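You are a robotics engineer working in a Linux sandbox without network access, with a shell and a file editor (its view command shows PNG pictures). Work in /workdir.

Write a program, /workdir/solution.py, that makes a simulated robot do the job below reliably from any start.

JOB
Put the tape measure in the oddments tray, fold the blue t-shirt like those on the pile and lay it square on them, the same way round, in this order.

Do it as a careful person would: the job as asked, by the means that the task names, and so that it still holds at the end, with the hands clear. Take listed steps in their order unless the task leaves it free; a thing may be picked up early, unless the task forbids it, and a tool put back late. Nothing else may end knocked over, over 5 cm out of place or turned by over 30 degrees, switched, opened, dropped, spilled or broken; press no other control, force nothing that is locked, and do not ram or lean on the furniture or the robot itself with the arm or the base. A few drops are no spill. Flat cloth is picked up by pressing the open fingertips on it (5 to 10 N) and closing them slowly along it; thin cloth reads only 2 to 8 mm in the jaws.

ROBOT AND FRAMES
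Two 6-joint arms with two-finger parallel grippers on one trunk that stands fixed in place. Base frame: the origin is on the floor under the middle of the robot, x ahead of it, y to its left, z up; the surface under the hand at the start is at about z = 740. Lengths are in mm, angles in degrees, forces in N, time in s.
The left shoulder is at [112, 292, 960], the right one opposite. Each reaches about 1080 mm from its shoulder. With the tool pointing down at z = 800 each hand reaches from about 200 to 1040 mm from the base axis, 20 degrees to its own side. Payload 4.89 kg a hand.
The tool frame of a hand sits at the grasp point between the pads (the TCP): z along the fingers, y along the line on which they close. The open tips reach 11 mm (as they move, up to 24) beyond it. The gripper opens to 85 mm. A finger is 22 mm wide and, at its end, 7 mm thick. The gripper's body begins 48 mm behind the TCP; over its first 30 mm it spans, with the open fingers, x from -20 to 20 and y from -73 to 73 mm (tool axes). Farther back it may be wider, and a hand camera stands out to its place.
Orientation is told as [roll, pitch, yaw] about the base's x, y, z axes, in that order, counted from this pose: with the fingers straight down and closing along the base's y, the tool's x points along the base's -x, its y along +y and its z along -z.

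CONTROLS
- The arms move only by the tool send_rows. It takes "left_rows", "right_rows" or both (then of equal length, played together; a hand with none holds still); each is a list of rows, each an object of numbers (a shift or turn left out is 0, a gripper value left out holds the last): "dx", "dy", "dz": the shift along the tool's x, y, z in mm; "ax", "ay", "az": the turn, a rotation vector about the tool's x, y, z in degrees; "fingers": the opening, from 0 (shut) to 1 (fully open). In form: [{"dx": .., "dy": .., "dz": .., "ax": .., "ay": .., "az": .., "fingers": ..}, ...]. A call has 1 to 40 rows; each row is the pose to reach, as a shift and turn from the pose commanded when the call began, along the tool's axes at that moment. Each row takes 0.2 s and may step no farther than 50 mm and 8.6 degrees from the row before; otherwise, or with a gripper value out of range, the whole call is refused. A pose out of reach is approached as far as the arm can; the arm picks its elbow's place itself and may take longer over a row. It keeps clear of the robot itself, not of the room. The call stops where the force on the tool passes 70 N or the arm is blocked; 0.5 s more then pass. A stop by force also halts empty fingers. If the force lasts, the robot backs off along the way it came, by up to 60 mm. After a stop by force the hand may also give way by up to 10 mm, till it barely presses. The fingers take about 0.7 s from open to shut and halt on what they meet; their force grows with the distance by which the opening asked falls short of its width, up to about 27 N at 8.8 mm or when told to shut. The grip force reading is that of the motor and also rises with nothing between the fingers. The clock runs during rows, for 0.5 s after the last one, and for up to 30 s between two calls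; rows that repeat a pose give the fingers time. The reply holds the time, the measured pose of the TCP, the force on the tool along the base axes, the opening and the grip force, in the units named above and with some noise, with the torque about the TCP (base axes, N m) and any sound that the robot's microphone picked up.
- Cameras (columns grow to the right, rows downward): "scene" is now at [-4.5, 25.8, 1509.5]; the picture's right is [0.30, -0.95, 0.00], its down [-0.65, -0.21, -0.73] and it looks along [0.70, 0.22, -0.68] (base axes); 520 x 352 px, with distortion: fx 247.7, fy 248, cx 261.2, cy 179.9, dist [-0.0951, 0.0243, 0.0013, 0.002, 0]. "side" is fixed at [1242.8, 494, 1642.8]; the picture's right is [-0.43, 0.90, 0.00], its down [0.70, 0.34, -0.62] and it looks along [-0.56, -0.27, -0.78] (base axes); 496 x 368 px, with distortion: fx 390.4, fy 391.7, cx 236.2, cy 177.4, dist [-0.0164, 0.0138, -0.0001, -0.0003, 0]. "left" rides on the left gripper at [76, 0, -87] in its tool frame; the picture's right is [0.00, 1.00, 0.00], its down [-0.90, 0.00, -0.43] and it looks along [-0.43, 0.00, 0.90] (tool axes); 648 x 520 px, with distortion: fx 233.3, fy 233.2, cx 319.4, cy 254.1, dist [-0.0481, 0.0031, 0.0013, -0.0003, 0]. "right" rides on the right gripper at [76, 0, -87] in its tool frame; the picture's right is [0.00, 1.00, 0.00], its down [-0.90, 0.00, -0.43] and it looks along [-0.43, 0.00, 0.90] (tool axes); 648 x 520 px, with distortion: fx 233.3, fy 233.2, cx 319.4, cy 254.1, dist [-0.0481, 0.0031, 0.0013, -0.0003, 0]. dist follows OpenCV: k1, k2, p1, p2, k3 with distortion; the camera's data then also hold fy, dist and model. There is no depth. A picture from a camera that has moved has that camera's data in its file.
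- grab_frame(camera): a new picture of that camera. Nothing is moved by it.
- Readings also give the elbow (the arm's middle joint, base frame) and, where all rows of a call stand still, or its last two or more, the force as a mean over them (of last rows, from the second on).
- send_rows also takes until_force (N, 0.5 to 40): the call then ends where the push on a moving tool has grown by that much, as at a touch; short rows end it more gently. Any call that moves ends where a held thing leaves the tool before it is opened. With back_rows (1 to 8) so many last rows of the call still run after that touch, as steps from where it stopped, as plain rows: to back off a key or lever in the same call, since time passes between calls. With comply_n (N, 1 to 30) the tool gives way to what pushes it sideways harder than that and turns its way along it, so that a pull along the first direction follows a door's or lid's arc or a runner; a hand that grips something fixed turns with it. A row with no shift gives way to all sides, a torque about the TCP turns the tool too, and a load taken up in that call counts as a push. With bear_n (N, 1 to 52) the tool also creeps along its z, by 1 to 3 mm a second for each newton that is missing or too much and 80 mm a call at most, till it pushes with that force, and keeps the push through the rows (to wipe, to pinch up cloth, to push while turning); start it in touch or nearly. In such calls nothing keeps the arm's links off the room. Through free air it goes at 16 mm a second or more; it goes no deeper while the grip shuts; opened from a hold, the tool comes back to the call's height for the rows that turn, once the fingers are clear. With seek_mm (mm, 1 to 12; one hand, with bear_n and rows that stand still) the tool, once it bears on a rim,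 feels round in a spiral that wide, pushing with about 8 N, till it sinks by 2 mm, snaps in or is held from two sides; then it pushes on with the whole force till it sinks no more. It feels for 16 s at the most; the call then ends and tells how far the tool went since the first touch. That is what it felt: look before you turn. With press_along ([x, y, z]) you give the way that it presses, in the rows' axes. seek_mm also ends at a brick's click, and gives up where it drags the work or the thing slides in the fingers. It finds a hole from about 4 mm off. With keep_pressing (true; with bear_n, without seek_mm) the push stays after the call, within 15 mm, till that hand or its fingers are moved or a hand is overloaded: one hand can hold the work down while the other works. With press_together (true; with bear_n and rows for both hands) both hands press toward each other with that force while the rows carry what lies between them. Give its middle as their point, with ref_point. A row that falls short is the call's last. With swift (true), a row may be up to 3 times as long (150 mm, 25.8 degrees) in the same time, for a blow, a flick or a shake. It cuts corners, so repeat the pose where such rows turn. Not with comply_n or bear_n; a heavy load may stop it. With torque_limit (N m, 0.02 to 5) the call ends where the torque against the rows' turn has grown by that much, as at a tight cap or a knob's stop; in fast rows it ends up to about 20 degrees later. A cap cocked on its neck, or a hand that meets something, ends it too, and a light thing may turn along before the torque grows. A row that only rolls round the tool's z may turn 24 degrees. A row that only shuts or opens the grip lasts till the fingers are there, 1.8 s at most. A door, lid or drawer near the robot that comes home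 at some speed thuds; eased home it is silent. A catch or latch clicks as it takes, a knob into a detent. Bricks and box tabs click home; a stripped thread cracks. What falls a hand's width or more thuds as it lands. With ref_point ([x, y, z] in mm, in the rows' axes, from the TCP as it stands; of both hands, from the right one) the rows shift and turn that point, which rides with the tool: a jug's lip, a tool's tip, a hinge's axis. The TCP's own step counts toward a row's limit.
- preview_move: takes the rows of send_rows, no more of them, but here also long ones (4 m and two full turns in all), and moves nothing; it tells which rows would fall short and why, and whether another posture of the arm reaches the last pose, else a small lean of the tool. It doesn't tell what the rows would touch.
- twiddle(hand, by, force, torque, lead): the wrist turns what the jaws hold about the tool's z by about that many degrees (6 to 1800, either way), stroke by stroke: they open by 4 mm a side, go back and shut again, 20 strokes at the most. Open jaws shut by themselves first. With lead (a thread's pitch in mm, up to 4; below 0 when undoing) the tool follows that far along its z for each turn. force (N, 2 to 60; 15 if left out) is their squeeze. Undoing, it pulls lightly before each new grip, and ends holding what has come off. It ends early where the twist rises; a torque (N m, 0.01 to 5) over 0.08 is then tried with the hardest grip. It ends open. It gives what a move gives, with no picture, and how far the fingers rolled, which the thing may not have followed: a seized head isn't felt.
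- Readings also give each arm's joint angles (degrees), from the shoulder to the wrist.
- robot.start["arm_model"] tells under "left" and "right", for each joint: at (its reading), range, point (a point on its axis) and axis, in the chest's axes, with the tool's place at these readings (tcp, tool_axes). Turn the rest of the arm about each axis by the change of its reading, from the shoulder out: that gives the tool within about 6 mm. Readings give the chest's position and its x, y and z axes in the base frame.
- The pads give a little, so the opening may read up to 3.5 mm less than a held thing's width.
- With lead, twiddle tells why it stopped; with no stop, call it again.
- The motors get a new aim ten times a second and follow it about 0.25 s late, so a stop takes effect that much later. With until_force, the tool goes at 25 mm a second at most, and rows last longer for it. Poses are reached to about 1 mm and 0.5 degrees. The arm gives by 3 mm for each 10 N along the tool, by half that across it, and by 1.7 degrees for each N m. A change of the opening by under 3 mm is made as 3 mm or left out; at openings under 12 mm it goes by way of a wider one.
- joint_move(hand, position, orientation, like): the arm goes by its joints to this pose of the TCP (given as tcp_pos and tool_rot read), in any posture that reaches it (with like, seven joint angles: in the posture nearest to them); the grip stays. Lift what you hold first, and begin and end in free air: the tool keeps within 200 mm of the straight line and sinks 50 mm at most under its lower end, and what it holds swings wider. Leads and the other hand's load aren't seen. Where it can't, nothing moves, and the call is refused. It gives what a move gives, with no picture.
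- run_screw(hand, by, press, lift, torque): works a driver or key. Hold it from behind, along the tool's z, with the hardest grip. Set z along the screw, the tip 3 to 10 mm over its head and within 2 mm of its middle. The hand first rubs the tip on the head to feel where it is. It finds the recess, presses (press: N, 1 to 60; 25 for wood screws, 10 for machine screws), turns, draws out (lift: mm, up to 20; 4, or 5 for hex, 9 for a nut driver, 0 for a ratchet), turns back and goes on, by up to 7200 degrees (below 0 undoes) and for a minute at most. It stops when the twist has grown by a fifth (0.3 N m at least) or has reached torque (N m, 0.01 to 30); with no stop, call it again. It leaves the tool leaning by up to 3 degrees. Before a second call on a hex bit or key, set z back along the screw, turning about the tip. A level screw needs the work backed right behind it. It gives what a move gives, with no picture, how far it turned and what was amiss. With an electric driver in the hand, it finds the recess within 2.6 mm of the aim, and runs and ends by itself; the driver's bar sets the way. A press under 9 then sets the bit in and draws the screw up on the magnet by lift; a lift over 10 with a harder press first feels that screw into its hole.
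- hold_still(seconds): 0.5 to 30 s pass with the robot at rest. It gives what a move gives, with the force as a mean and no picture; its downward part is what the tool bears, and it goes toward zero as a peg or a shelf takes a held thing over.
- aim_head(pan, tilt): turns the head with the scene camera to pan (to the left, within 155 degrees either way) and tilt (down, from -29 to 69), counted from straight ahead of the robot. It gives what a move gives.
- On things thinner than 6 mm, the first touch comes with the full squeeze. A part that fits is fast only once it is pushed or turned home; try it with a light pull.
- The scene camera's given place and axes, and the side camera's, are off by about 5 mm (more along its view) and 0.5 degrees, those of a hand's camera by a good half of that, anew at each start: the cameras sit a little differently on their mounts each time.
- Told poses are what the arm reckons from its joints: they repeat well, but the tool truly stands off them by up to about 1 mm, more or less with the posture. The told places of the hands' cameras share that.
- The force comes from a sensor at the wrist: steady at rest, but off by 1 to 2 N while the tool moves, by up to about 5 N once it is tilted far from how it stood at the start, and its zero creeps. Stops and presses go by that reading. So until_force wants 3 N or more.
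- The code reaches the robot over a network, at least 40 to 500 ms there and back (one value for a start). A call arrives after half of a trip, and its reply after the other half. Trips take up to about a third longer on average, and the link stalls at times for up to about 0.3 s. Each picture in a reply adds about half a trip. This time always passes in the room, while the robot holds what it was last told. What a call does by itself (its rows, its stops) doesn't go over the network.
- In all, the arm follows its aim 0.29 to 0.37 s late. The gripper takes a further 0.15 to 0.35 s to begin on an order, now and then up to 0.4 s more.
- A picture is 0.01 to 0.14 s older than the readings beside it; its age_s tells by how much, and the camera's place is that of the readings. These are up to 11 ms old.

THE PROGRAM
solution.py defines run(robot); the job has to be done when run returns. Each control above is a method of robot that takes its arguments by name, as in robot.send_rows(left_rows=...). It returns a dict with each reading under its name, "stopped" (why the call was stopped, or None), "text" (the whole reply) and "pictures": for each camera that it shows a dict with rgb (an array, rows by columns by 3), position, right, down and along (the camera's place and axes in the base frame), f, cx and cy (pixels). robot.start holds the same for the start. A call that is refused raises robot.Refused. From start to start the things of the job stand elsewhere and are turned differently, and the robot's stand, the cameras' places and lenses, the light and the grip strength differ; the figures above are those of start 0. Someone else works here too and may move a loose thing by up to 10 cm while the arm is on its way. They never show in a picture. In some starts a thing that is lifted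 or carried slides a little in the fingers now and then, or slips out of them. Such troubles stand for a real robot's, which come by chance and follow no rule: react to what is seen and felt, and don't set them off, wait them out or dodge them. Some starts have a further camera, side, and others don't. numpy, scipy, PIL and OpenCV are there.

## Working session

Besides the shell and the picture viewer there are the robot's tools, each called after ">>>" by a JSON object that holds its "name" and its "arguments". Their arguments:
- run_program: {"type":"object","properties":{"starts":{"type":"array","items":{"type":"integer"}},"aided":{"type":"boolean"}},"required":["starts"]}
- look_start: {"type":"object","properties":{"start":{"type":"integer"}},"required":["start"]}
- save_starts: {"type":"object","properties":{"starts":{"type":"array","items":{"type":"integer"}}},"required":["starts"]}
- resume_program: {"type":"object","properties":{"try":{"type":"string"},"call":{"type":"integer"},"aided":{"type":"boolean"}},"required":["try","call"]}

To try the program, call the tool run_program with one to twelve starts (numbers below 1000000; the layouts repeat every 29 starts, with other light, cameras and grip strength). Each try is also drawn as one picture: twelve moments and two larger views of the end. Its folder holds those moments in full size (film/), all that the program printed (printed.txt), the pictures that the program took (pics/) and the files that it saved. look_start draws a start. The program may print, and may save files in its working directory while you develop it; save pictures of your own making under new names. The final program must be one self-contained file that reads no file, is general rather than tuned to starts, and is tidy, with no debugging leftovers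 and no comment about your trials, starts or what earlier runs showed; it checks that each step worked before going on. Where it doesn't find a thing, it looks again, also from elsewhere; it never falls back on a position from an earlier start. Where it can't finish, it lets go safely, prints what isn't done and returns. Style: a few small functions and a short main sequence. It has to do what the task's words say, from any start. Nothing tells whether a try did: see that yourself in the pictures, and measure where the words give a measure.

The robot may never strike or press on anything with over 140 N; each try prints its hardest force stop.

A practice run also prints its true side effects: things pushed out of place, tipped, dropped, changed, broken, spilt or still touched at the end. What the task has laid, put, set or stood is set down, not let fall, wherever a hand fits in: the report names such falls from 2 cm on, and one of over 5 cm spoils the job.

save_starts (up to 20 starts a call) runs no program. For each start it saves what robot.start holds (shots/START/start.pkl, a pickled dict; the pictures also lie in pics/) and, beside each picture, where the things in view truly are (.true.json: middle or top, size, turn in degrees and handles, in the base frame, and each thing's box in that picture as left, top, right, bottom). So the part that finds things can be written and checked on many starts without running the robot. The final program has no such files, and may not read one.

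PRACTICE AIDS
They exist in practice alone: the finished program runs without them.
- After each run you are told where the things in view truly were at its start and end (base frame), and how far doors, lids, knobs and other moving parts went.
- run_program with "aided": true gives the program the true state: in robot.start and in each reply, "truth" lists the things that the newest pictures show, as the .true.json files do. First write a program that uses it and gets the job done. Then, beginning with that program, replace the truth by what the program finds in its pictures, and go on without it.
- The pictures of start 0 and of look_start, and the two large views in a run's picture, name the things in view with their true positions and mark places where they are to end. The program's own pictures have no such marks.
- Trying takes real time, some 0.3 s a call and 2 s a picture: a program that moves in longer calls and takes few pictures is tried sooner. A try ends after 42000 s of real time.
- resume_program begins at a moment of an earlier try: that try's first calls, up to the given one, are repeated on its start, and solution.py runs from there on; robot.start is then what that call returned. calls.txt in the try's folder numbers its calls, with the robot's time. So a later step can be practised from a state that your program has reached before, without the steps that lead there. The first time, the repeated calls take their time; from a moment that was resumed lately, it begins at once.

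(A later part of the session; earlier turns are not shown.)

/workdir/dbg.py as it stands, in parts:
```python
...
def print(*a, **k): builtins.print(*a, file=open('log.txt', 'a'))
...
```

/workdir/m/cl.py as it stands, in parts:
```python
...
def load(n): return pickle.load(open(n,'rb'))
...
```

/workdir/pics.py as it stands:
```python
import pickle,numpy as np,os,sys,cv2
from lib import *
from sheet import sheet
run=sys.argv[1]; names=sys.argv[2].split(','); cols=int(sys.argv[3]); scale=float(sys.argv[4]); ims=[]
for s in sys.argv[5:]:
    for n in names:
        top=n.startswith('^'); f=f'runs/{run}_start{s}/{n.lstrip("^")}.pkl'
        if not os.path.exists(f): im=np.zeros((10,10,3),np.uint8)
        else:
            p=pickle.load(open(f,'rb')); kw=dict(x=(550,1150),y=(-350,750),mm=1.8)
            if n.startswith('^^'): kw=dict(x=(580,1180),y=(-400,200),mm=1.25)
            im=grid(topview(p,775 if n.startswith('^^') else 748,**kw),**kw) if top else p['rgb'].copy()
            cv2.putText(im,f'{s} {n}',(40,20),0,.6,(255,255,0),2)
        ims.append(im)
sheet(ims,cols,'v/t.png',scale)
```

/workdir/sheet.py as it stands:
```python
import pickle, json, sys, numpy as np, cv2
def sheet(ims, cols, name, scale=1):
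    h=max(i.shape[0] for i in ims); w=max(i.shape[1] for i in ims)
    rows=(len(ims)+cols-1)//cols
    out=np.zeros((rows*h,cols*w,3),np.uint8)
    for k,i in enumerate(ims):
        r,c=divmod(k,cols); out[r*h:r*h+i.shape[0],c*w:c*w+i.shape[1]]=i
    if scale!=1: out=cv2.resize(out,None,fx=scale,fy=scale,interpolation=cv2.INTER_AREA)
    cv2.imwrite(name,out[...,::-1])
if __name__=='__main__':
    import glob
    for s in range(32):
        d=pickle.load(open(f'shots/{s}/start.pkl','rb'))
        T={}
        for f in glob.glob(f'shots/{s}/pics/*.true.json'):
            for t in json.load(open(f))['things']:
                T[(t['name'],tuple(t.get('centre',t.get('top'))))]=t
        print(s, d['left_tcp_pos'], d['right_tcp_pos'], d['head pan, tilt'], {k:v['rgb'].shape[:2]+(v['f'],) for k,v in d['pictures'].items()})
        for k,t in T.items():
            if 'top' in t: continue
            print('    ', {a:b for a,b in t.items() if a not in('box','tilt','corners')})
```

View /workdir/v/t.png

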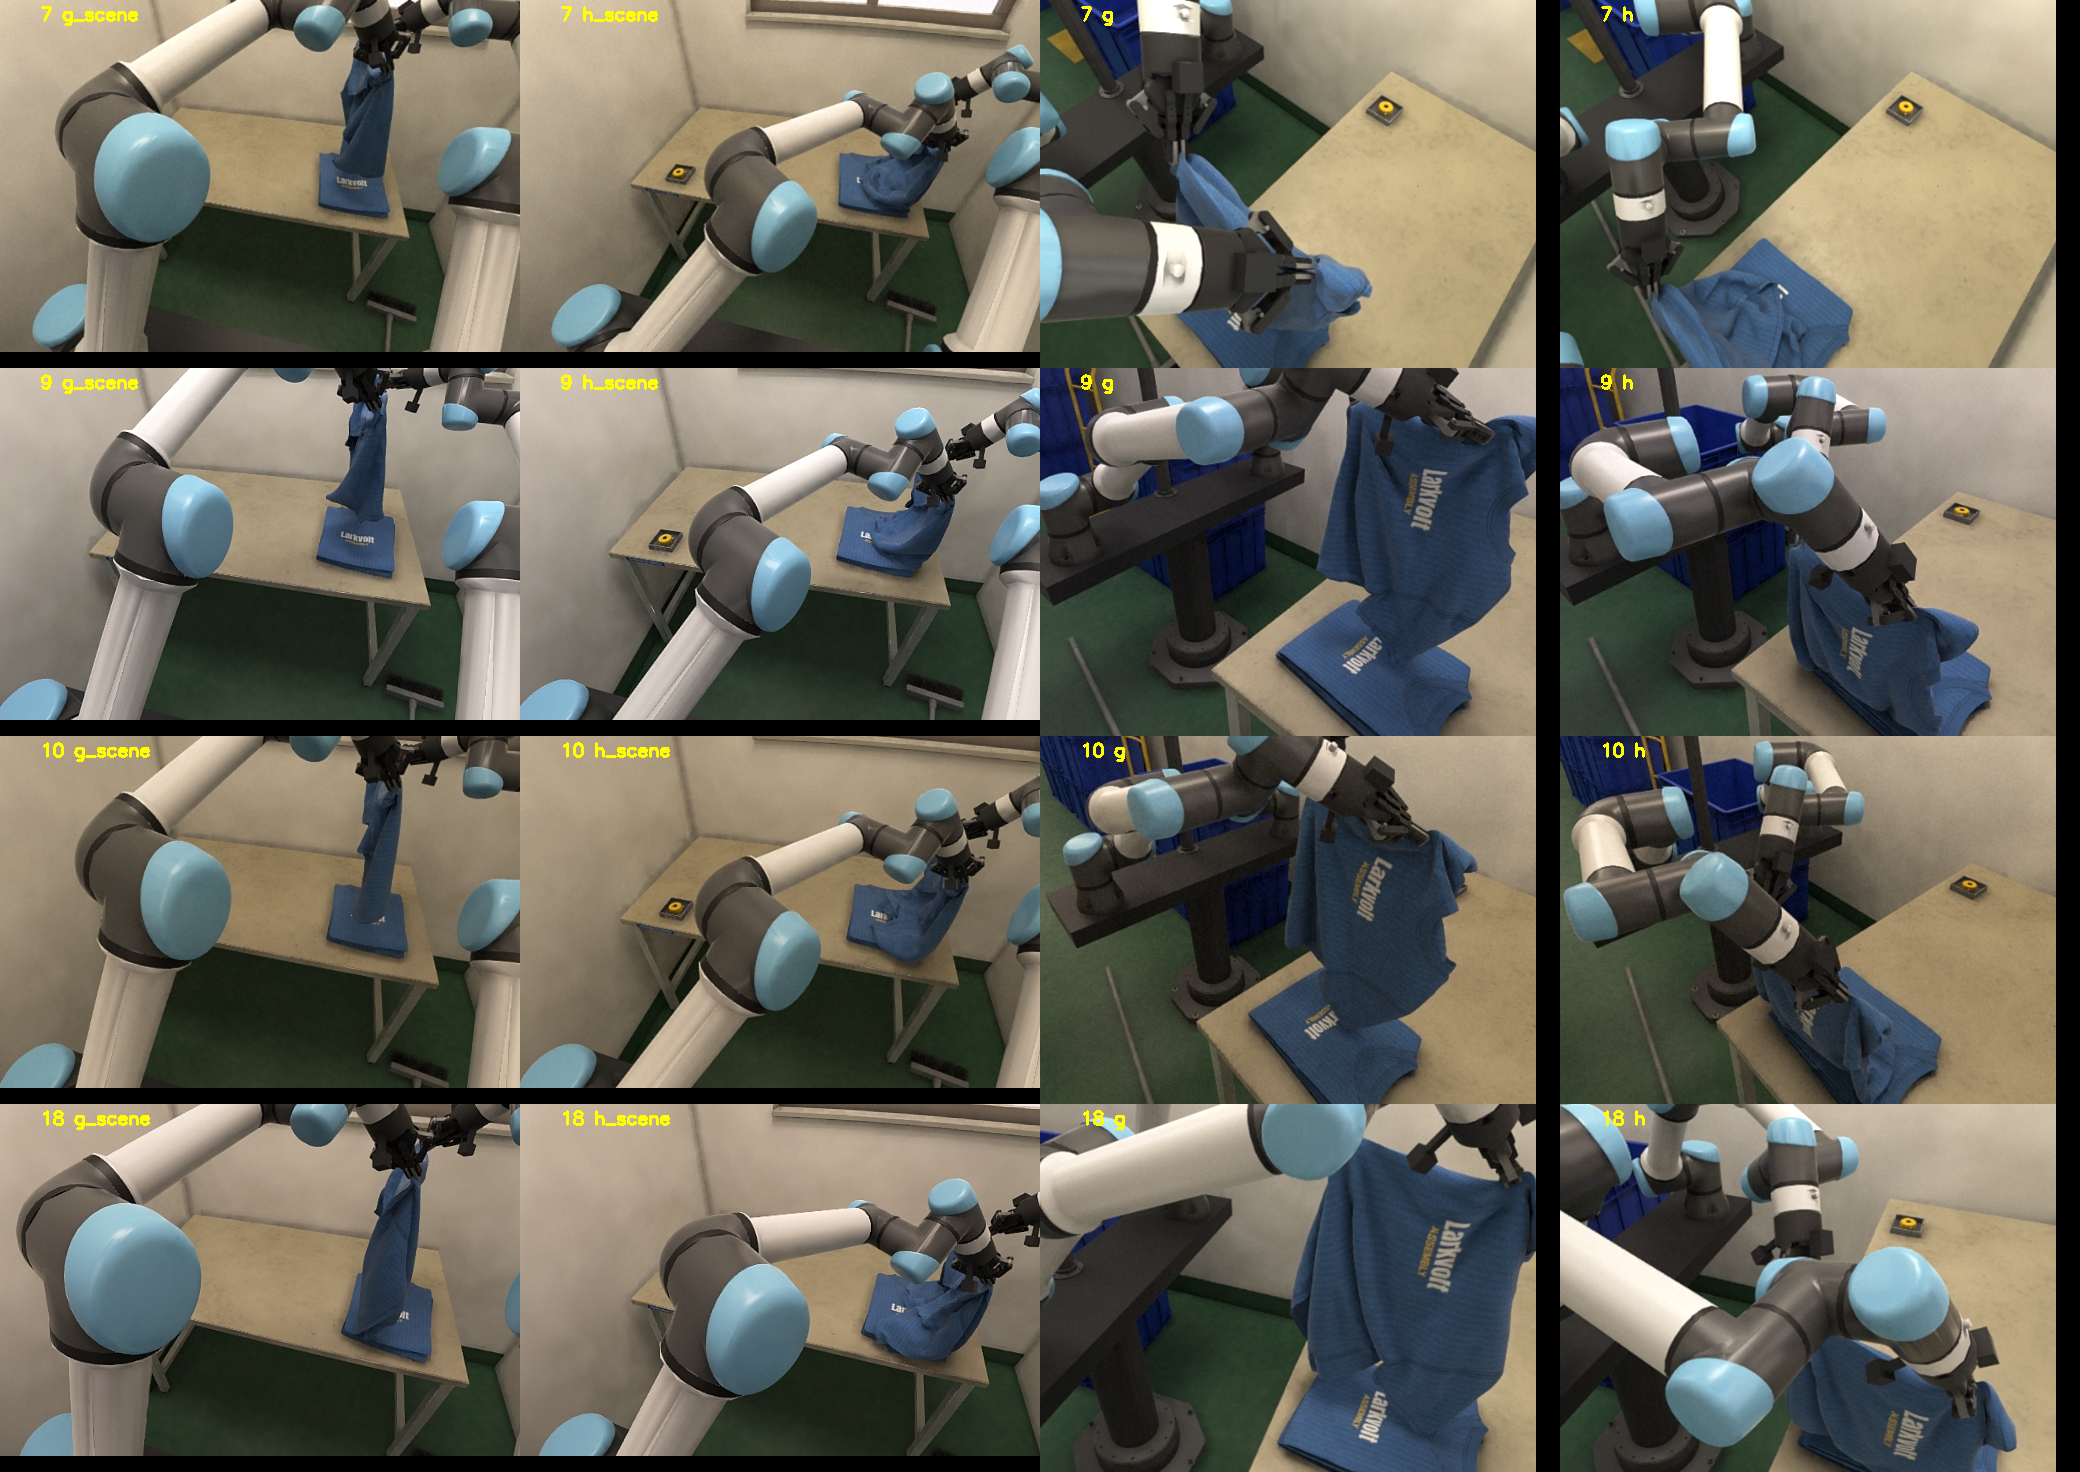

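```bash
cd /workdir; python3 pics.py 007 ^e_left,^^m_right,m 3 0.9 7 9 10 18
```

```text
(no output)
```

View /workdir/v/t.png

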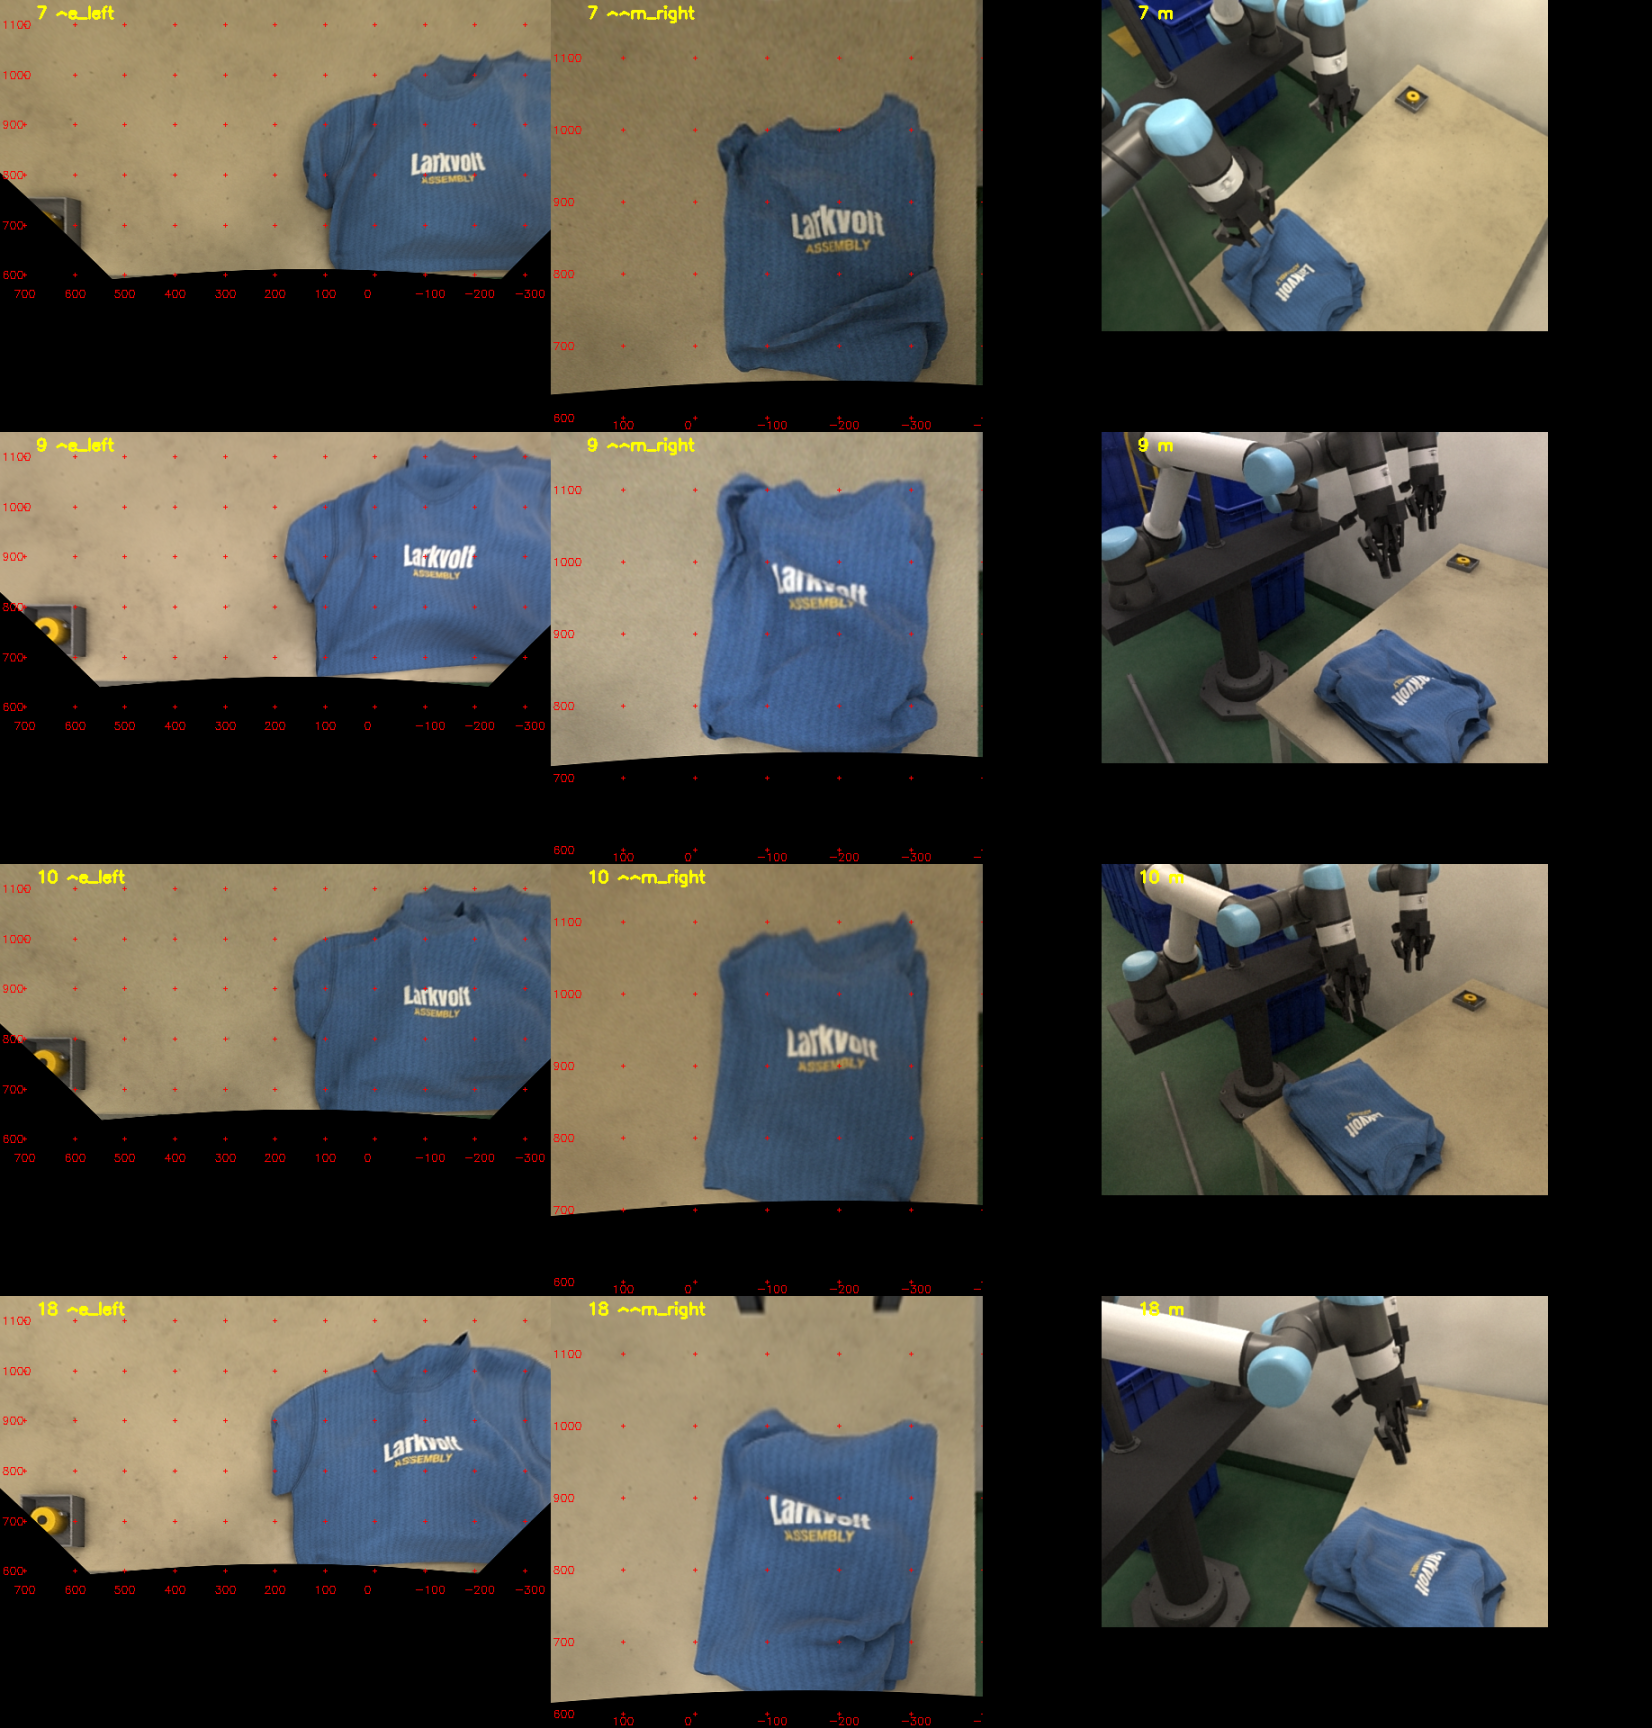

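```bash
cd /workdir; ls -la m old | head -60; cat m/cl.py; nproc; free -g | head -2; which gcc g++ cc clang; python3 -c "import numba" ; python3 -c "import mujoco"
```

```text
m:
total 3388
drwxr-xr-x 2 agent agent   4096 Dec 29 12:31 .
drwxr-xr-x 9 agent agent   4096 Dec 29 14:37 ..
-rw-r--r-- 1 agent agent  12508 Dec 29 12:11 cl.py
-rw-r--r-- 1 agent agent   1015 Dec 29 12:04 ideal.py
-rw-r--r-- 1 agent agent 833734 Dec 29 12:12 s2_13_50000.pkl
-rw-r--r-- 1 agent agent 841878 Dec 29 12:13 s2_15_15000.pkl
-rw-r--r-- 1 agent agent 853994 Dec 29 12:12 s2_18_50000.pkl
-rw-r--r-- 1 agent agent 870114 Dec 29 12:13 s2_22_80000.pkl
-rw-r--r-- 1 agent agent    666 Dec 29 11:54 t1.py
-rw-r--r-- 1 agent agent   1106 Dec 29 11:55 t2.py
-rw-r--r-- 1 agent agent    627 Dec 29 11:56 t3.py
-rw-r--r-- 1 agent agent   1363 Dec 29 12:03 t4.py
-rw-r--r-- 1 agent agent    944 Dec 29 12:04 t5.py
-rw-r--r-- 1 agent agent   1975 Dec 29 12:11 t6.py
-rw-r--r-- 1 agent agent    927 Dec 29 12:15 t7.py
-rw-r--r-- 1 agent agent   2447 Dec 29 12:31 t8.py

old:
total 40
drwxr-xr-x 2 agent agent 4096 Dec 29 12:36 .
drwxr-xr-x 9 agent agent 4096 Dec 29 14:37 ..
-rw-r--r-- 1 agent agent 9167 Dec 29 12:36 body.py
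-rw-r--r-- 1 agent agent 3137 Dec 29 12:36 eye.py
-rw-r--r-- 1 agent agent 8388 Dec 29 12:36 lib.py
-rw-r--r-- 1 agent agent  523 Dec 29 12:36 mk.py
"""small cloth model of my own, fitted to what the pictures show (mm, s; unit vertex mass)"""
import os; os.environ['OPENBLAS_NUM_THREADS']='1'
import numpy as np, cv2, copy, pickle
from scipy.linalg.lapack import dptsv
from scipy.spatial import cKDTree
import scipy.sparse as sp
V=np.array
HALF=[(0,0),(256,0),(240,395),(283,372),(335,510),(195,590),(65,640),(35,626),(0,622)]
OUT=V(HALF+[(-a,b) for a,b in HALF[-2:0:-1]],np.float32)
def dot(a,b): return np.einsum('ij,ij->i',a,b)
def cross(a,b): return np.stack([a[:,1]*b[:,2]-a[:,2]*b[:,1],a[:,2]*b[:,0]-a[:,0]*b[:,2],a[:,0]*b[:,1]-a[:,1]*b[:,0]],1)
def snap(p):
    a=OUT.astype(float); b=np.roll(a,-1,0); t=np.clip(dot(p-a,b-a)/dot(b-a,b-a),0,1); q=a+t[:,None]*(b-a)
    return q[np.linalg.norm(q-p,axis=1).argmin()]
class Cloth:
    def __init__(s,h=25.,c=15.,shear=5e4,stretch=4e6,mu=.7,muc=.6,drag=2.6e-3,thick=4.5):
        s.mu,s.muc,s.drag,s.thick,s.h=mu,muc,drag,thick,h; s.dt=1e-3
        nj=int(340/h)+1; cells=[(i,j) for i in range(int(650/h)+1) for j in range(-nj,nj) if cv2.pointPolygonTest(OUT,((j+.5)*h,(i+.5)*h),False)>0]
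        cnt={}
        for i,j in cells:
            for k in((i,j),(i+1,j),(i,j+1),(i+1,j+1)): cnt[k]=cnt.get(k,0)+1
        keys=sorted(cnt); ix={k:n for n,k in enumerate(keys)}; s.ij=V(keys)
        uv=V([(j*h,i*h) for i,j in keys],float)
        for n,k in enumerate(keys):
            if cnt[k]<4: uv[n]+=.75*(snap(uv[n])-uv[n])
        s.uv=uv; N=s.N=len(uv); tris=[]; dg=[]; E=[set(),set()]
        for i,j in cells:
            a,b,cc,d=ix[i,j],ix[i,j+1],ix[i+1,j+1],ix[i+1,j]
            tris+=[(a,b,cc),(a,cc,d)] if (i+j)%2 else [(a,b,d),(b,cc,d)]; dg+=[(a,cc),(b,d)]
            E[0]|={(i,j,a,b),(i+1,j,d,cc)}; E[1]|={(j,i,a,d),(j+1,i,b,cc)}
        s.T=V(tris); s.dg=V(dg); s.dl=np.linalg.norm(uv[s.dg[:,0]]-uv[s.dg[:,1]],axis=1); s.shear=shear
        s.G=[]
        for e in E:
            e=V(sorted(e)); a,b=e[:,2].copy(),e[:,3].copy(); s.G.append((a,b,np.linalg.norm(uv[a]-uv[b],axis=1),(b[:-1]==a[1:])*1.))
        s.alpha=1/stretch/s.dt**2
        inc=lambda e: sp.csr_matrix((np.r_[-np.ones(len(e)),np.ones(len(e))],(np.r_[np.arange(len(e)),np.arange(len(e))],np.r_[e[:,0],e[:,1]])),shape=(len(e),N))
        s.Dg=inc(s.dg); s.DgT=s.Dg.T.tocsr()
        rows=[]
        for (i,j),n in ix.items():
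            for a,b in(((i-1,j),(i+1,j)),((i,j-1),(i,j+1))):
                if a in ix and b in ix:
                    la,lb=np.linalg.norm(uv[ix[a]]-uv[n]),np.linalg.norm(uv[ix[b]]-uv[n]); la,lb=max(la,h*.5),max(lb,h*.5)
                    rows.append({ix[a]:2*lb/(la+lb),n:-2,ix[b]:2*la/(la+lb)})
        for i,j in cells: rows.append({ix[i,j]:1,ix[i+1,j+1]:1,ix[i,j+1]:-1,ix[i+1,j]:-1})
        B=sp.lil_matrix((len(rows),N))
        for r,d in enumerate(rows):
            for k,v in d.items(): B[r,k]=v
        s.B=B.tocsr(); s.BT=(s.B.T*(9810*c**3/h**4)).tocsr()
        s.VT=sp.csr_matrix((np.ones(s.T.size),(s.T.ravel(),np.repeat(np.arange(len(s.T)),3))),shape=(N,len(s.T)))
        s.cuv=uv[s.T].mean(1); s.pins={}; s.hand={}; s.t=0; s.k=0; s.pile=None; s.edge=600; s.keys=np.zeros(0,int); s.sg=np.zeros(0); s.film=[]; s.T0=s.T.T.copy()
        s.place()
    def place(s,origin=(300,250),deg=0,face=1,z=2):
        u=V([np.cos(np.radians(deg)),np.sin(np.radians(deg)),0]); l=V([-u[1],u[0],0])
        s.x=V([*origin,z])+s.uv[:,1:]*u-face*s.uv[:,:1]*l; s.v=np.zeros_like(s.x); s.keys=np.zeros(0,int); s.sg=np.zeros(0)
    def near(s,a,b): return int(np.linalg.norm(s.uv-(a,b),axis=1).argmin())
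    def at(s,a,b): n=s.near(a,b); return s.x[n].copy()
    def hold(s,h,ids,p=None):
        ids=np.atleast_1d(ids); p=s.x[ids].mean(0) if p is None else V(p,float); s.hand[h]=p; s.pins[h]=(ids,s.x[ids]-p); s.a0=s.angle()
    def pinch(s,h,p,r=19,layers=9):
        d=np.linalg.norm(s.x[:,:2]-V(p)[:2],axis=1); ids=[]
        for n in np.argsort(d):
            if d[n]>r and ids: break
            if all(np.linalg.norm(s.uv[n]-s.uv[m])>1.6*s.h for m in ids): ids.append(n)
        ids=sorted(ids,key=lambda n:-s.x[n,2])[:layers]; s.hold(h,ids,[p[0],p[1],s.x[ids,2].min()]); return s.uv[ids].round().astype(int).tolist()
    def angle(s): return np.arctan2(*(s.hand['left']-s.hand['right'])[1::-1]) if len(s.hand)>1 else 0
    def drop(s,*hs):
        for h in hs or list(s.pins): s.pins.pop(h,None)
    def pairs(s):
        x=s.x; a,b,c=(x[i] for i in s.T0); cen=(a+b+c)/3
        m=cKDTree(x).sparse_distance_matrix(cKDTree(cen),s.h*.8+12,output_type='ndarray'); i,t=m['i'],m['j']
        d=s.uv[i]-s.cuv[t]; k=dot(d,d)>(1.7*s.h)**2; i,t=i[k],t[k]
        n=cross(b-a,c-a); A=np.sqrt(dot(n,n))+1e-9; n/=A[:,None]; s.nv=s.VT@n; s.nv/=np.sqrt(dot(s.nv,s.nv))[:,None]+1e-9
        g1=cross(c-a,n)/A[:,None]; g2=cross(n,b-a)/A[:,None]
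        r=x[i]-a[t]; d=dot(r,n[t]); w1=dot(r,g1[t]); w2=dot(r,g2[t]); w=np.stack([1-w1-w2,w1,w2],1)
        k=(w.min(1)>-.2)&(abs(d)<s.thick+9); i,t,d,w=i[k],t[k],d[k],w[k]
        key=i*4096+t; sg=np.where(d<0,-1.,1.)
        if len(s.keys) and len(key):
            j=np.searchsorted(s.keys,key).clip(0,len(s.keys)-1); old=(s.keys[j]==key)&(abs(d)<7); sg[old]=s.sg[j[old]]
        o=np.argsort(key); s.keys,s.sg=key[o],sg[o]
        k=d*sg<s.thick+4; i,t,w,sg=i[k],t[k],w[k].clip(0,1),sg[k]; M=len(i)
        if not M: s.C=None; return
        s.C=sp.csr_matrix((np.c_[np.ones(M),-w].ravel(),np.c_[i,s.T[t]].ravel(),np.arange(0,4*M+1,4)),shape=(M,s.N)); s.CT=s.C.T; s.cn=n[t]*sg[:,None]; load=abs(s.CT)@np.ones(M); s.cw=1/np.maximum(abs(s.C)@load,1.5)
    def ground(s,p):
        d=p[:,2]-1.5; n=np.zeros_like(p); n[:,2]=1
        e=s.edge-1.5-p[:,0]
        if e.max()>-8:
            a,b=np.maximum(e+8,0),np.maximum(d+8,0); k=a>0; L=np.hypot(a[k],b[k]); d[k]=L-8; n[k,0]=-a[k]/L; n[k,2]=b[k]/L
        if s.pile is not None:
            c,deg=s.pile; u=V([np.cos(np.radians(deg)),np.sin(np.radians(deg)),0]); l=V([-u[1],u[0],0]); r=p-V([*c,0]); a,b=r@u,r@l
            q=np.maximum(np.stack([abs(a)-172+14,abs(b)-138+14,r[:,2]-39+14],1),0); L=np.sqrt(dot(q,q))+1e-9; k=L-15.5<d
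            d[k]=L[k]-15.5; q=q[k]/L[k,None]; n[k]=(q[:,0]*np.sign(a[k]))[:,None]*u+(q[:,1]*np.sign(b[k]))[:,None]*l+q[:,2:]*V([0,0,1.])
        return d,n
    def step(s):
        dt=s.dt; x,v=s.x,s.v
        if s.k%6==0: s.pairs()
        s.k+=1; s.t+=dt
        d=s.Dg@x; L=np.sqrt(dot(d,d)); e=s.B@(x+.008*v); q=dot(e,e)/(2*s.h)**2; f=-(s.BT@(e*(1+q*(.7+3*q*q)).clip(0,5)[:,None]))-s.DgT@(d*(s.shear*(L-s.dl)/L*(1+(abs(L/s.dl-1)/.2)**2).clip(0,6))[:,None]); f[:,2]-=9810
        vn=dot(v,s.nv); f-=s.nv*(vn*(s.drag*abs(vn)+1.))[:,None]+.3*v
        p=x+dt*(v+dt*f); w=np.ones(s.N)
        if s.pins: a=s.angle()-s.a0; R=V([[np.cos(a),np.sin(a),0],[-np.sin(a),np.cos(a),0],[0,0,1]])
        for h,(ids,off) in s.pins.items(): p[ids]=s.hand[h]+off@R; w[ids]=0
        if s.k%2==1: s.gd=s.ground(x)+(x.copy(),)
        for a,b,L0,link in s.G:
            d=p[b]-p[a]; L=np.sqrt(dot(d,d)); d/=L[:,None]
            lam=dptsv(w[a]+w[b]+s.alpha,-link*w[a[1:]]*dot(d[:-1],d[1:]),L-L0)[2]; d*=lam[:,None]
            p[a]+=w[a,None]*d; p[b]-=w[b,None]*d
        if s.C is not None:
            gap=s.thick-dot(s.C@x,s.cn); want=np.where(gap>0,.05*np.minimum(gap,6),gap); lam=0
            for it in range(2):
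                r=s.C@(p-x); rn=dot(r,s.cn); new=np.maximum(lam+(want-rn)*s.cw,0); j=s.cn*(new-lam)[:,None]; lam=new
                if it: r-=s.cn*rn[:,None]; j-=r*np.minimum(s.cw,s.muc*lam/(np.sqrt(dot(r,r))+1e-9))[:,None]
                p+=w[:,None]*(s.CT@j)
        d,n,x0=s.gd; pen=np.maximum(-(d+dot(p-x0,n)),0)*w; r=p-x; r-=n*dot(r,n)[:,None]
        p+=n*np.minimum(pen,1)[:,None]-r*np.minimum(1,s.mu*pen/(np.sqrt(dot(r,r))+1e-9))[:,None]
        s.v=(p-x)/dt; s.x=p
    def wait(s,t):
        for _ in range(int(t/s.dt)): s.step()
    def rows(s,rows,after=.7,snaps=()):
        """hand -> points, one every 0.2 s; followed with the arm's lag"""
        P={h:V([s.hand[h]]+list(r),float) for h,r in rows.items()}; n=len(next(iter(P.values())))-1; T=np.arange(int((n*.2+after)/s.dt))*s.dt
        ker=np.arange(700)*s.dt; ker=ker*np.exp(-ker/.06); ker/=ker.sum()
        Q={h:np.stack([np.convolve(np.interp(T,np.arange(n+1)*.2,p[:,i]-p[0,i]),ker)[:len(T)]+p[0,i] for i in range(3)],1) for h,p in P.items()}
        marks={int(f*n*200) for f in snaps}
        for k in range(len(T)):
            for h in Q: s.hand[h]=Q[h][k]
            s.step()
            if k in marks: s.snap()
    def go(s,speed=40,after=.7,snaps=(),**ways):
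        tips={h:V([s.hand[h]]+list(w),float) for h,w in ways.items()}
        knots=np.r_[0,np.cumsum(np.max([np.linalg.norm(np.diff(t,axis=0),axis=1) for t in tips.values()],0)/speed+1e-6)]
        n=int(np.ceil(knots[-1]+2)); w=np.ones(n)
        if n>=4: w[[0,-1]]=1/3; w[[1,-2]]=2/3
        q=np.cumsum(w)/w.sum()*knots[-1]
        s.rows({h:np.stack([np.interp(q,knots,t[:,i]) for i in range(3)],1) for h,t in tips.items()},after,snaps)
    def both(s,W,**k): s.go(left=[w[0] for w in W],right=[w[1] for w in W],**k)
    def snap(s,tag='',views='o'):
        for v in views: s.film.append(s.draw(v,tag))
    def draw(s,view='t',tag='',S=400):
        az,el={'t':(0,90),'o':(205,35),'r':(-20,30),'s':(90,4),'f':(0,4),'u':(0,-90)}[view]; az,el=np.radians([az,el])
        fw=V([np.cos(az)*np.cos(el),np.sin(az)*np.cos(el),-np.sin(el)]); rt=V([np.sin(az),-np.cos(az),0]); dn=np.cross(fw,rt)
        c=(s.x.max(0)+s.x.min(0))/2; k=S/max(520,1.1*np.ptp(s.x@rt),1.1*np.ptp(s.x@dn)); im=np.full((S,S,3),235,np.uint8)
        pr=lambda P:(np.stack([(P-c)@rt,(P-c)@dn],-1)*k*16+S*8).astype(np.int32)
        for X in range(600,1301,100): cv2.polylines(im,[pr(V([[max(X,s.edge),-500,0],[max(X,s.edge),900,0]]))],0,(190,190,170),1,16,4)
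        for Y in range(-500,901,100): cv2.polylines(im,[pr(V([[s.edge,Y,0],[1300,Y,0]]))],0,(190,190,170),1,16,4)
        box=None
        if s.pile is not None:
            pc,deg=s.pile; u=V([np.cos(np.radians(deg)),np.sin(np.radians(deg)),0]); l=V([-u[1],u[0],0]); box=pr(V([V([*pc,39])+a*186*u+b*143*l for a,b in((1,1),(1,-1),(-1,-1),(-1,1))])); cv2.fillConvexPoly(im,box,(200,220,200),16,4)
        X=s.x[s.T]; n=cross(X[:,1]-X[:,0],X[:,2]-X[:,0]); n/=np.linalg.norm(n,axis=1)[:,None]+1e-9; P=pr(X); light=-fw+.6*rt-.6*dn; light/=np.linalg.norm(light)
        a,b=s.cuv.T; neck=np.hypot(a,(b-640)*.9)<75; prt=(abs(a)<70)&(abs(b-430)<25); slv=(abs(a)>np.interp(b,[395,590],[240,195]))&(b>360)
        zb=np.full((S,S),1e9); D=(X-c)@fw; Pf=P/16.
        for t in range(len(X)):
            q=Pf[t]; x0,y0=np.maximum(q.min(0).astype(int),0); x1,y1=np.minimum(q.max(0).astype(int)+2,S); den=(q[1,0]-q[0,0])*(q[2,1]-q[0,1])-(q[2,0]-q[0,0])*(q[1,1]-q[0,1])
            if abs(den)<1e-3 or x1<=x0 or y1<=y0: continue
            gx,gy=np.arange(x0,x1)[None]-q[0,0],np.arange(y0,y1)[:,None]-q[0,1]
            w1=(gx*(q[2,1]-q[0,1])-gy*(q[2,0]-q[0,0]))/den; w2=(gy*(q[1,0]-q[0,0])-gx*(q[1,1]-q[0,1]))/den; z=D[t,0]+w1*(D[t,1]-D[t,0])+w2*(D[t,2]-D[t,0])
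            m=(w1>=0)&(w2>=0)&(w1+w2<=1)&(z<zb[y0:y1,x0:x1]); zb[y0:y1,x0:x1][m]=z[m]
            col=((255,255,255) if prt[t] else (30,60,120) if neck[t] else (60,170,210) if slv[t] else (70,125,225)) if n[t]@fw<0 else ((150,70,30) if neck[t] else (240,190,90) if slv[t] else (235,140,80))
            im[y0:y1,x0:x1][m]=V(col)*(.35+.65*abs(n[t]@light))
        zz=np.minimum(zb,2000); im[(abs(zz-np.roll(zz,1,0))>3/k+2)|(abs(zz-np.roll(zz,1,1))>3/k+2)]//=2
        if box is not None and view in 'tu': cv2.polylines(im,[box],1,(255,0,0),1,16,4)
        for h in s.pins: cv2.circle(im,tuple(map(int,pr(s.hand[h])//16)),4,(255,0,0) if h=='left' else (0,160,0),-1)
        cv2.putText(im,f'{tag} {s.t:.1f}',(4,14),0,.45,(0,0,0),1); return im
    def save(s,name): f=s.film; s.film=[]; pickle.dump(s,open(name,'wb')); s.film=f
    def report(s):
        pc,deg=s.pile; u=V([np.cos(np.radians(deg)),np.sin(np.radians(deg)),0]); l=V([-u[1],u[0],0]); r=s.x-V([*pc,39]); a,b=r@u,r@l
        return 'u %.0f %.0f l %.0f %.0f top %.0f neck %s'%(a.min()+186,a.max()-186,b.min()+143,b.max()-143,r[:,2].max(),V([a,b])[:,s.near(0,622)].round())
def load(n): return pickle.load(open(n,'rb'))
def sheet(ims,cols=4,name='/workdir/v/t.png',scale=1):
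    ims=ims+[ims[0]*0]*(-len(ims)%cols); out=np.vstack([np.hstack(ims[i:i+cols]) for i in range(0,len(ims),cols)])
    cv2.imwrite(name,cv2.resize(out,None,fx=scale,fy=scale,interpolation=cv2.INTER_AREA)[...,::-1])
def pmap(f,args):
    import multiprocessing as mp
    with mp.Pool(2) as p: return p.map(f,args,1)
2
               total        used        free      shared  buff/cache   available
Mem:               3           0           3           0           0           3which: no gcc in (/usr/local/sbin:/usr/local/bin:/usr/sbin:/usr/bin:/sbin:/bin)
which: no g++ in (/usr/local/sbin:/usr/local/bin:/usr/sbin:/usr/bin:/sbin:/bin)
which: no cc in (/usr/local/sbin:/usr/local/bin:/usr/sbin:/usr/bin:/sbin:/bin)
which: no clang in (/usr/local/sbin:/usr/local/bin:/usr/sbin:/usr/bin:/sbin:/bin)
Traceback (most recent call last):
  File "<string>", line 1, in <module>
    import numba
ModuleNotFoundError: No module named 'numba'
```

```bash
cd /workdir; python3 -c "
import pickle
p=pickle.load(open('runs/007_start10/m.pkl','rb'))
for t in p['truth']: print(t)
"; cat runs/007_start10/calls.txt | cut -c1-110 | tail -48
```

```text
{'name': 'tape measure', 'centre': [750.0, 643.0, 755.0], 'size': [54.0, 54.0, 22.0], 'yaw': -64.0, 'tilt': 0, 'foot_top_z': [744.0, 766.0]}
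{'name': 'oddments tray', 'top': [750.0, 640.0, 744.0], 'size': [88.0, 88.0], 'yaw': -90.0}
{'name': 'blue works t-shirt', 'centre': [867.0, -178.0, 793.0], 'corners': [[1046.0, -66.0, 789.0], [730.0, -21.0, 802.0], [665.0, -273.0, 785.0], [1077.0, -299.0, 788.0]], 'top_z': 824.0, 'own_corners': [[761.0, -228.0, 805.0], [787.0, -109.0, 791.0], [949.0, -158.0, 783.0], [982.0, -215.0, 785.0]], 'lies_open': 0.29, 'neck': [1050.0, -234.0, 784.0]}
{'name': 'folded works t-shirt', 'centre': [919.0, -176.0, 769.0], 'size': [286.0, 372.0, 20.0], 'yaw': -91.0, 'tilt': 0, 'foot_top_z': [760.0, 779.0]}
{'name': 'folded works t-shirt', 'centre': [922.0, -185.0, 749.0], 'size': [286.0, 372.0, 20.0], 'yaw': -95.0, 'tilt': 0, 'foot_top_z': [736.0, 762.0]}
24 47.3 s send_rows
25 49.1 s send_rows
26 51.9 s send_rows
27 52.0 s grab_frame
28 52.3 s grab_frame
29 56.7 s send_rows
30 59.7 s send_rows
31 65.1 s send_rows
32 65.3 s grab_frame
33 69.6 s send_rows
34 69.8 s grab_frame
35 70.1 s grab_frame
36 73.4 s send_rows
37 75.0 s send_rows
38 77.8 s send_rows
39 77.9 s grab_frame
40 78.2 s grab_frame
41 78.5 s grab_frame
42 82.1 s send_rows
43 88.4 s send_rows
44 95.4 s send_rows
45 97.6 s send_rows
46 102.6 s send_rows
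47 102.8 s grab_frame
48 103.0 s grab_frame
49 107.1 s send_rows
50 108.7 s send_rows
51 111.8 s send_rows
52 112.0 s grab_frame
53 112.3 s grab_frame
54 112.6 s grab_frame
55 114.9 s send_rows
56 117.3 s send_rows
57 123.7 s send_rows
58 126.7 s send_rows
59 126.9 s grab_frame
60 131.6 s send_rows
61 131.8 s grab_frame
62 132.0 s grab_frame
63 135.3 s send_rows
64 135.5 s grab_frame
65 135.8 s grab_frame
66 139.3 s send_rows
67 140.8 s send_rows
68 143.8 s send_rows
69 144.0 s grab_frame
70 144.3 s grab_frame
71 144.6 s grab_frame
```

```bash
cd /workdir; cat m/ideal.py; cat m/t7.py; cat m/t8.py; python3 - <<'E'
import pickle,numpy as np
for s in [0,1,2,4,5,7,9,11,14,18,10,23]:
    T=pickle.load(open(f'runs/007_start{s}/m.pkl','rb'))['truth']
    sh=[t for t in T if t['name']=='blue works t-shirt'][0]; P=[t for t in T if 'folded' in t['name']]
    P=sorted(P,key=lambda t:-t['centre'][2]); 
    if not P: print(s,'no pile'); continue
    p=P[0]; a=np.radians(p['yaw']+90); R=np.array([[np.cos(a),np.sin(a)],[-np.sin(a),np.cos(a)]])
    f=lambda q:(R@(np.array(q[:2])-p['centre'][:2])).round().astype(int).tolist()
    print(s,len(P),[ (t['centre'][:2],t['yaw']+90) for t in P],'corners',[f(c) for c in sh['corners']],'neck',f(sh['neck']),'open',sh['lies_open'])
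E
```

```text
from cl import *
def bend(a,z,a0,top):
    """fold the part a>a0 over, about a line at the height top/2"""
    r=top/2-z; L=np.pi*top/4; th=np.clip((a-a0)/L,0,1)*np.pi
    return np.where(a<a0,a,np.where(a<a0+L,a0+r*np.sin(th),a0-(a-a0-L))),np.where(a<a0,z,top/2-r*np.cos(th))
def strip(c,w=143):
    """face down, flaps up; returns lateral, length, height"""
    a,b=c.uv.T.copy(); z=np.zeros(c.N)
    k=a>0; a[k],z[k]=bend(a[k],z[k],w-12,20); z[k]-=np.clip(110-a[k],0,50)*.26*(z[k]>19)
    k=~k; q,z[k]=bend(-a[k],z[k],w-12,20); a[k]=-q
    return a,b,z
def put(c,a,b,z,origin,deg,up=1):
    u=V([np.cos(np.radians(deg)),np.sin(np.radians(deg)),0]); l=V([-u[1],u[0],0])
    z=z if up>0 else z.max()-z
    c.x=V([*origin,2.])+b[:,None]*u+up*a[:,None]*l+z[:,None]*V([0,0,1.]); c.v*=0; c.keys=np.zeros(0,int); c.wait(.8)
def half(c,L=365):
    """face down, hem leaf up; fold end at length 0"""
    a,b=c.uv.T.copy(); q,z=bend(640-b,np.zeros(c.N),L-12,24); z[z>23]-=np.clip(L-40-q[z>23],0,50)*.36
    return a,L-q,z
from ideal import *
def f(A):
    L,tilt,kw=A; c=Cloth(h=21.3,**kw); c.edge=0
    put(c,*half(c,L),(620,250),0,-1); g=640-L-14
    c.pinch('left',(620+18,101)); print(c.pinch('right',(620+g,101),r=15))
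    d=g-18+4; pc=V([860,250]); xm=pc[0]-186+22+d/2
    def P(x,y,h,tilt=0): u=V([-np.cos(np.radians(tilt)),0,np.sin(np.radians(tilt))])*d/2; return V([x,y,h])+u,V([x,y,h])-u
    c.both([P(620+18+d/2,130,200,tilt/2),P(xm,201,570,tilt)],after=1.5); c.pile=(pc,0); c.snap(str((L,tilt,*kw.values())),'s')
    s=np.sin(np.radians(tilt))
    c.both([P(xm-400*s,pc[1]-49,39+468+60*s,tilt),P(xm-120*s,pc[1]+140,39+280,tilt/2),P(xm,pc[1]-130,39+20)],speed=35); c.drop(); c.wait(.6); c.snap('','t'); print(A,c.report())
    return c.film
KW=[dict(c=cc,shear=sh) for cc,sh in((13,5e4),(18,5e4),(15,1.5e4),(20,1e5))]
if __name__=='__main__': sheet(sum(pmap(f,[(L,t,kw) for L,t in((352,0),(362,0),(362,15)) for kw in KW]),[]),8,scale=.6)
from ideal import *
def stage1(kw,pile,cy,edge=600,xd=135,hd=575):
    c=Cloth(**kw); c.edge=0; c.place((620,cy),0,1)
    c.hold('left',c.near(-228,15)); c.hold('right',c.near(228,15)); w=c.hand['left'][1]-cy+2; t0=c.uv[c.pins['left'][0][0],1]
    P=lambda x,h:(V([x,cy+w,h]),V([x,cy-w,h]))
    c.both([P(800,350),P(800,690)],speed=60); c.edge=edge; c.pile=pile
    c.both([P(edge-30,690),P(edge-30,600)],after=.9); c.snap('hang','s')
    c.both([P(edge+xd,hd)],speed=35); c.snap('drag','s'); print('collar',(c.at(65,640)-[edge,cy,0]).round(),(c.at(-65,640)-[edge,cy,0]).round())
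    c.both([P(edge+360,270)],speed=42); col=(c.at(65,640)+c.at(-65,640))/2
    c.both([P(col[0]+2*358-640+t0,12)],speed=42); c.drop(); c.wait(.5); c.snap(str(list(kw.values())),'t')
    return c
def stage2(c,cy):
    F=c.x[abs(c.x[:,1]-cy-180)<40,0].max(); hem=c.at(-256,0); e=c.x[abs(c.x[:,0]-F+15)<15,1].max(); print('F',F.round(),'hem',hem.round(),'collar',c.at(-65,640).round(),'side',e.round())
    print(c.pinch('left',(F-15,e-14)),c.pinch('right',(hem[0]+8,hem[1]-22)))
    a,b=c.hand['left'],c.hand['right']; ra,rb=a[1]-cy-137,b[1]-cy-137
    c.both([[p+[0,-r*(1-np.cos(t)),r*.85*np.sin(t)+16*t/np.pi] for p,r in((a,ra),(b,rb))] for t in np.linspace(.5,np.pi,6)],speed=35); c.drop(); c.wait(.5); c.snap('','t')
def stage3(c,cy,pile):
    pc,py=V([*pile[0],39.]),pile[1]; F=c.x[abs(c.x[:,1]-cy-110)<30,0].max(); e=lambda x: c.x[abs(c.x[:,0]-x)<20,1].max(); g=c.at(-143,0)[0]+16
    print(c.pinch('left',(F-20,e(F-30)-12)),c.pinch('right',(g,e(g)-12)))
    a,b=c.hand['left'].copy(),c.hand['right'].copy(); d=np.linalg.norm(a-b)+4
    H=lambda t:V([np.cos(np.radians(t)),np.sin(np.radians(t)),0])
    def P(m,th): return m+d/2*H(th),m-d/2*H(th)
    def O(l,h): return pc+(-186+22+d/2)*H(py)+l*H(py+90)+[0,0,h]
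    m=(a+b)/2; m0=m+[-40,-120,560]
    c.both([P(m+[0,-40,200],0),P(m0,10)]+[P(m0+(O(49,520)-m0)*f,10+(170+py)*f) for f in np.linspace(.1,1,10)],speed=30,after=1.2); c.snap('','f')
    c.both([P(O(*q),180+py) for q in((49,468),(-140,280),(130,20))],speed=35); c.drop(); c.wait(.6); c.snap('','t'); print(c.report())
def f(A):
    kw,pile,cy=A; c=stage1(kw,pile,cy); stage2(c,cy); stage3(c,cy,pile); return c.film
KW=[dict(c=cc,shear=sh,h=21.3) for cc,sh in((13,5e4),(18,5e4),(15,1.5e4),(20,1e5))]
if __name__=='__main__': sheet(sum(pmap(f,[(kw,p,140) for kw,p in zip(KW,[((830,-63),-3),((847,-194),2),((815,-95),1),((907,-162),18)])]),[]),6,scale=.8)
0 2 [([907.0, -162.0], 18.0), ([911.0, -169.0], 15.0)] corners [[188, -84], [113, 111], [-190, 128], [-243, -108]] neck [114, -23] open 0.27
1 2 [([852.0, -169.0], 5.0), ([857.0, -172.0], 2.0)] corners [[179, -105], [161, 140], [-187, 153], [-235, -112]] neck [155, -16] open 0.3
2 2 [([874.0, -82.0], 4.0), ([879.0, -86.0], 1.0)] corners [[105, -115], [136, 105], [-195, 132], [-238, -127]] neck [90, -54] open 0.28
4 2 [([889.0, -109.0], 1.0), ([896.0, -117.0], -2.0)] corners [[137, -126], [110, 125], [-176, 126], [-238, -111]] neck [119, -63] open 0.27
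5 2 [([818.0, -153.0], 0.0), ([824.0, -162.0], -2.0)] corners [[149, -83], [92, 112], [-186, 130], [-209, -118]] neck [79, -61] open 0.25
7 2 [([847.0, -194.0], 2.0), ([852.0, -200.0], 0.0)] corners [[157, -112], [150, 121], [-183, 127], [-171, -126]] neck [111, -38] open 0.27
9 2 [([937.0, -175.0], -6.0), ([941.0, -188.0], -8.0)] corners [[160, 123], [-192, 129], [-166, -143], [171, -115]] neck [108, -40] open 0.28
11 2 [([869.0, -147.0], 9.0), ([874.0, -145.0], 6.0)] corners [[171, -74], [112, 124], [-181, 143], [-229, -94]] neck [157, -47] open 0.25
14 2 [([870.0, -45.0], -6.0), ([874.0, -58.0], -9.0)] corners [[89, 118], [-196, 126], [-243, -74], [150, -88]] neck [114, -64] open 0.24
18 2 [([835.0, -174.0], -6.0), ([837.0, -184.0], -10.0)] corners [[165, 97], [-190, 152], [-247, -71], [154, -133]] neck [95, -35] open 0.3
10 2 [([919.0, -176.0], -1.0), ([922.0, -185.0], -5.0)] corners [[125, 112], [-192, 152], [-252, -101], [160, -120]] neck [132, -56] open 0.29
23 2 [([802.0, -107.0], 1.0), ([807.0, -114.0], -2.0)] corners [[172, -132], [108, 129], [-189, 141], [-224, -111]] neck [158, -101] open 0.28
```

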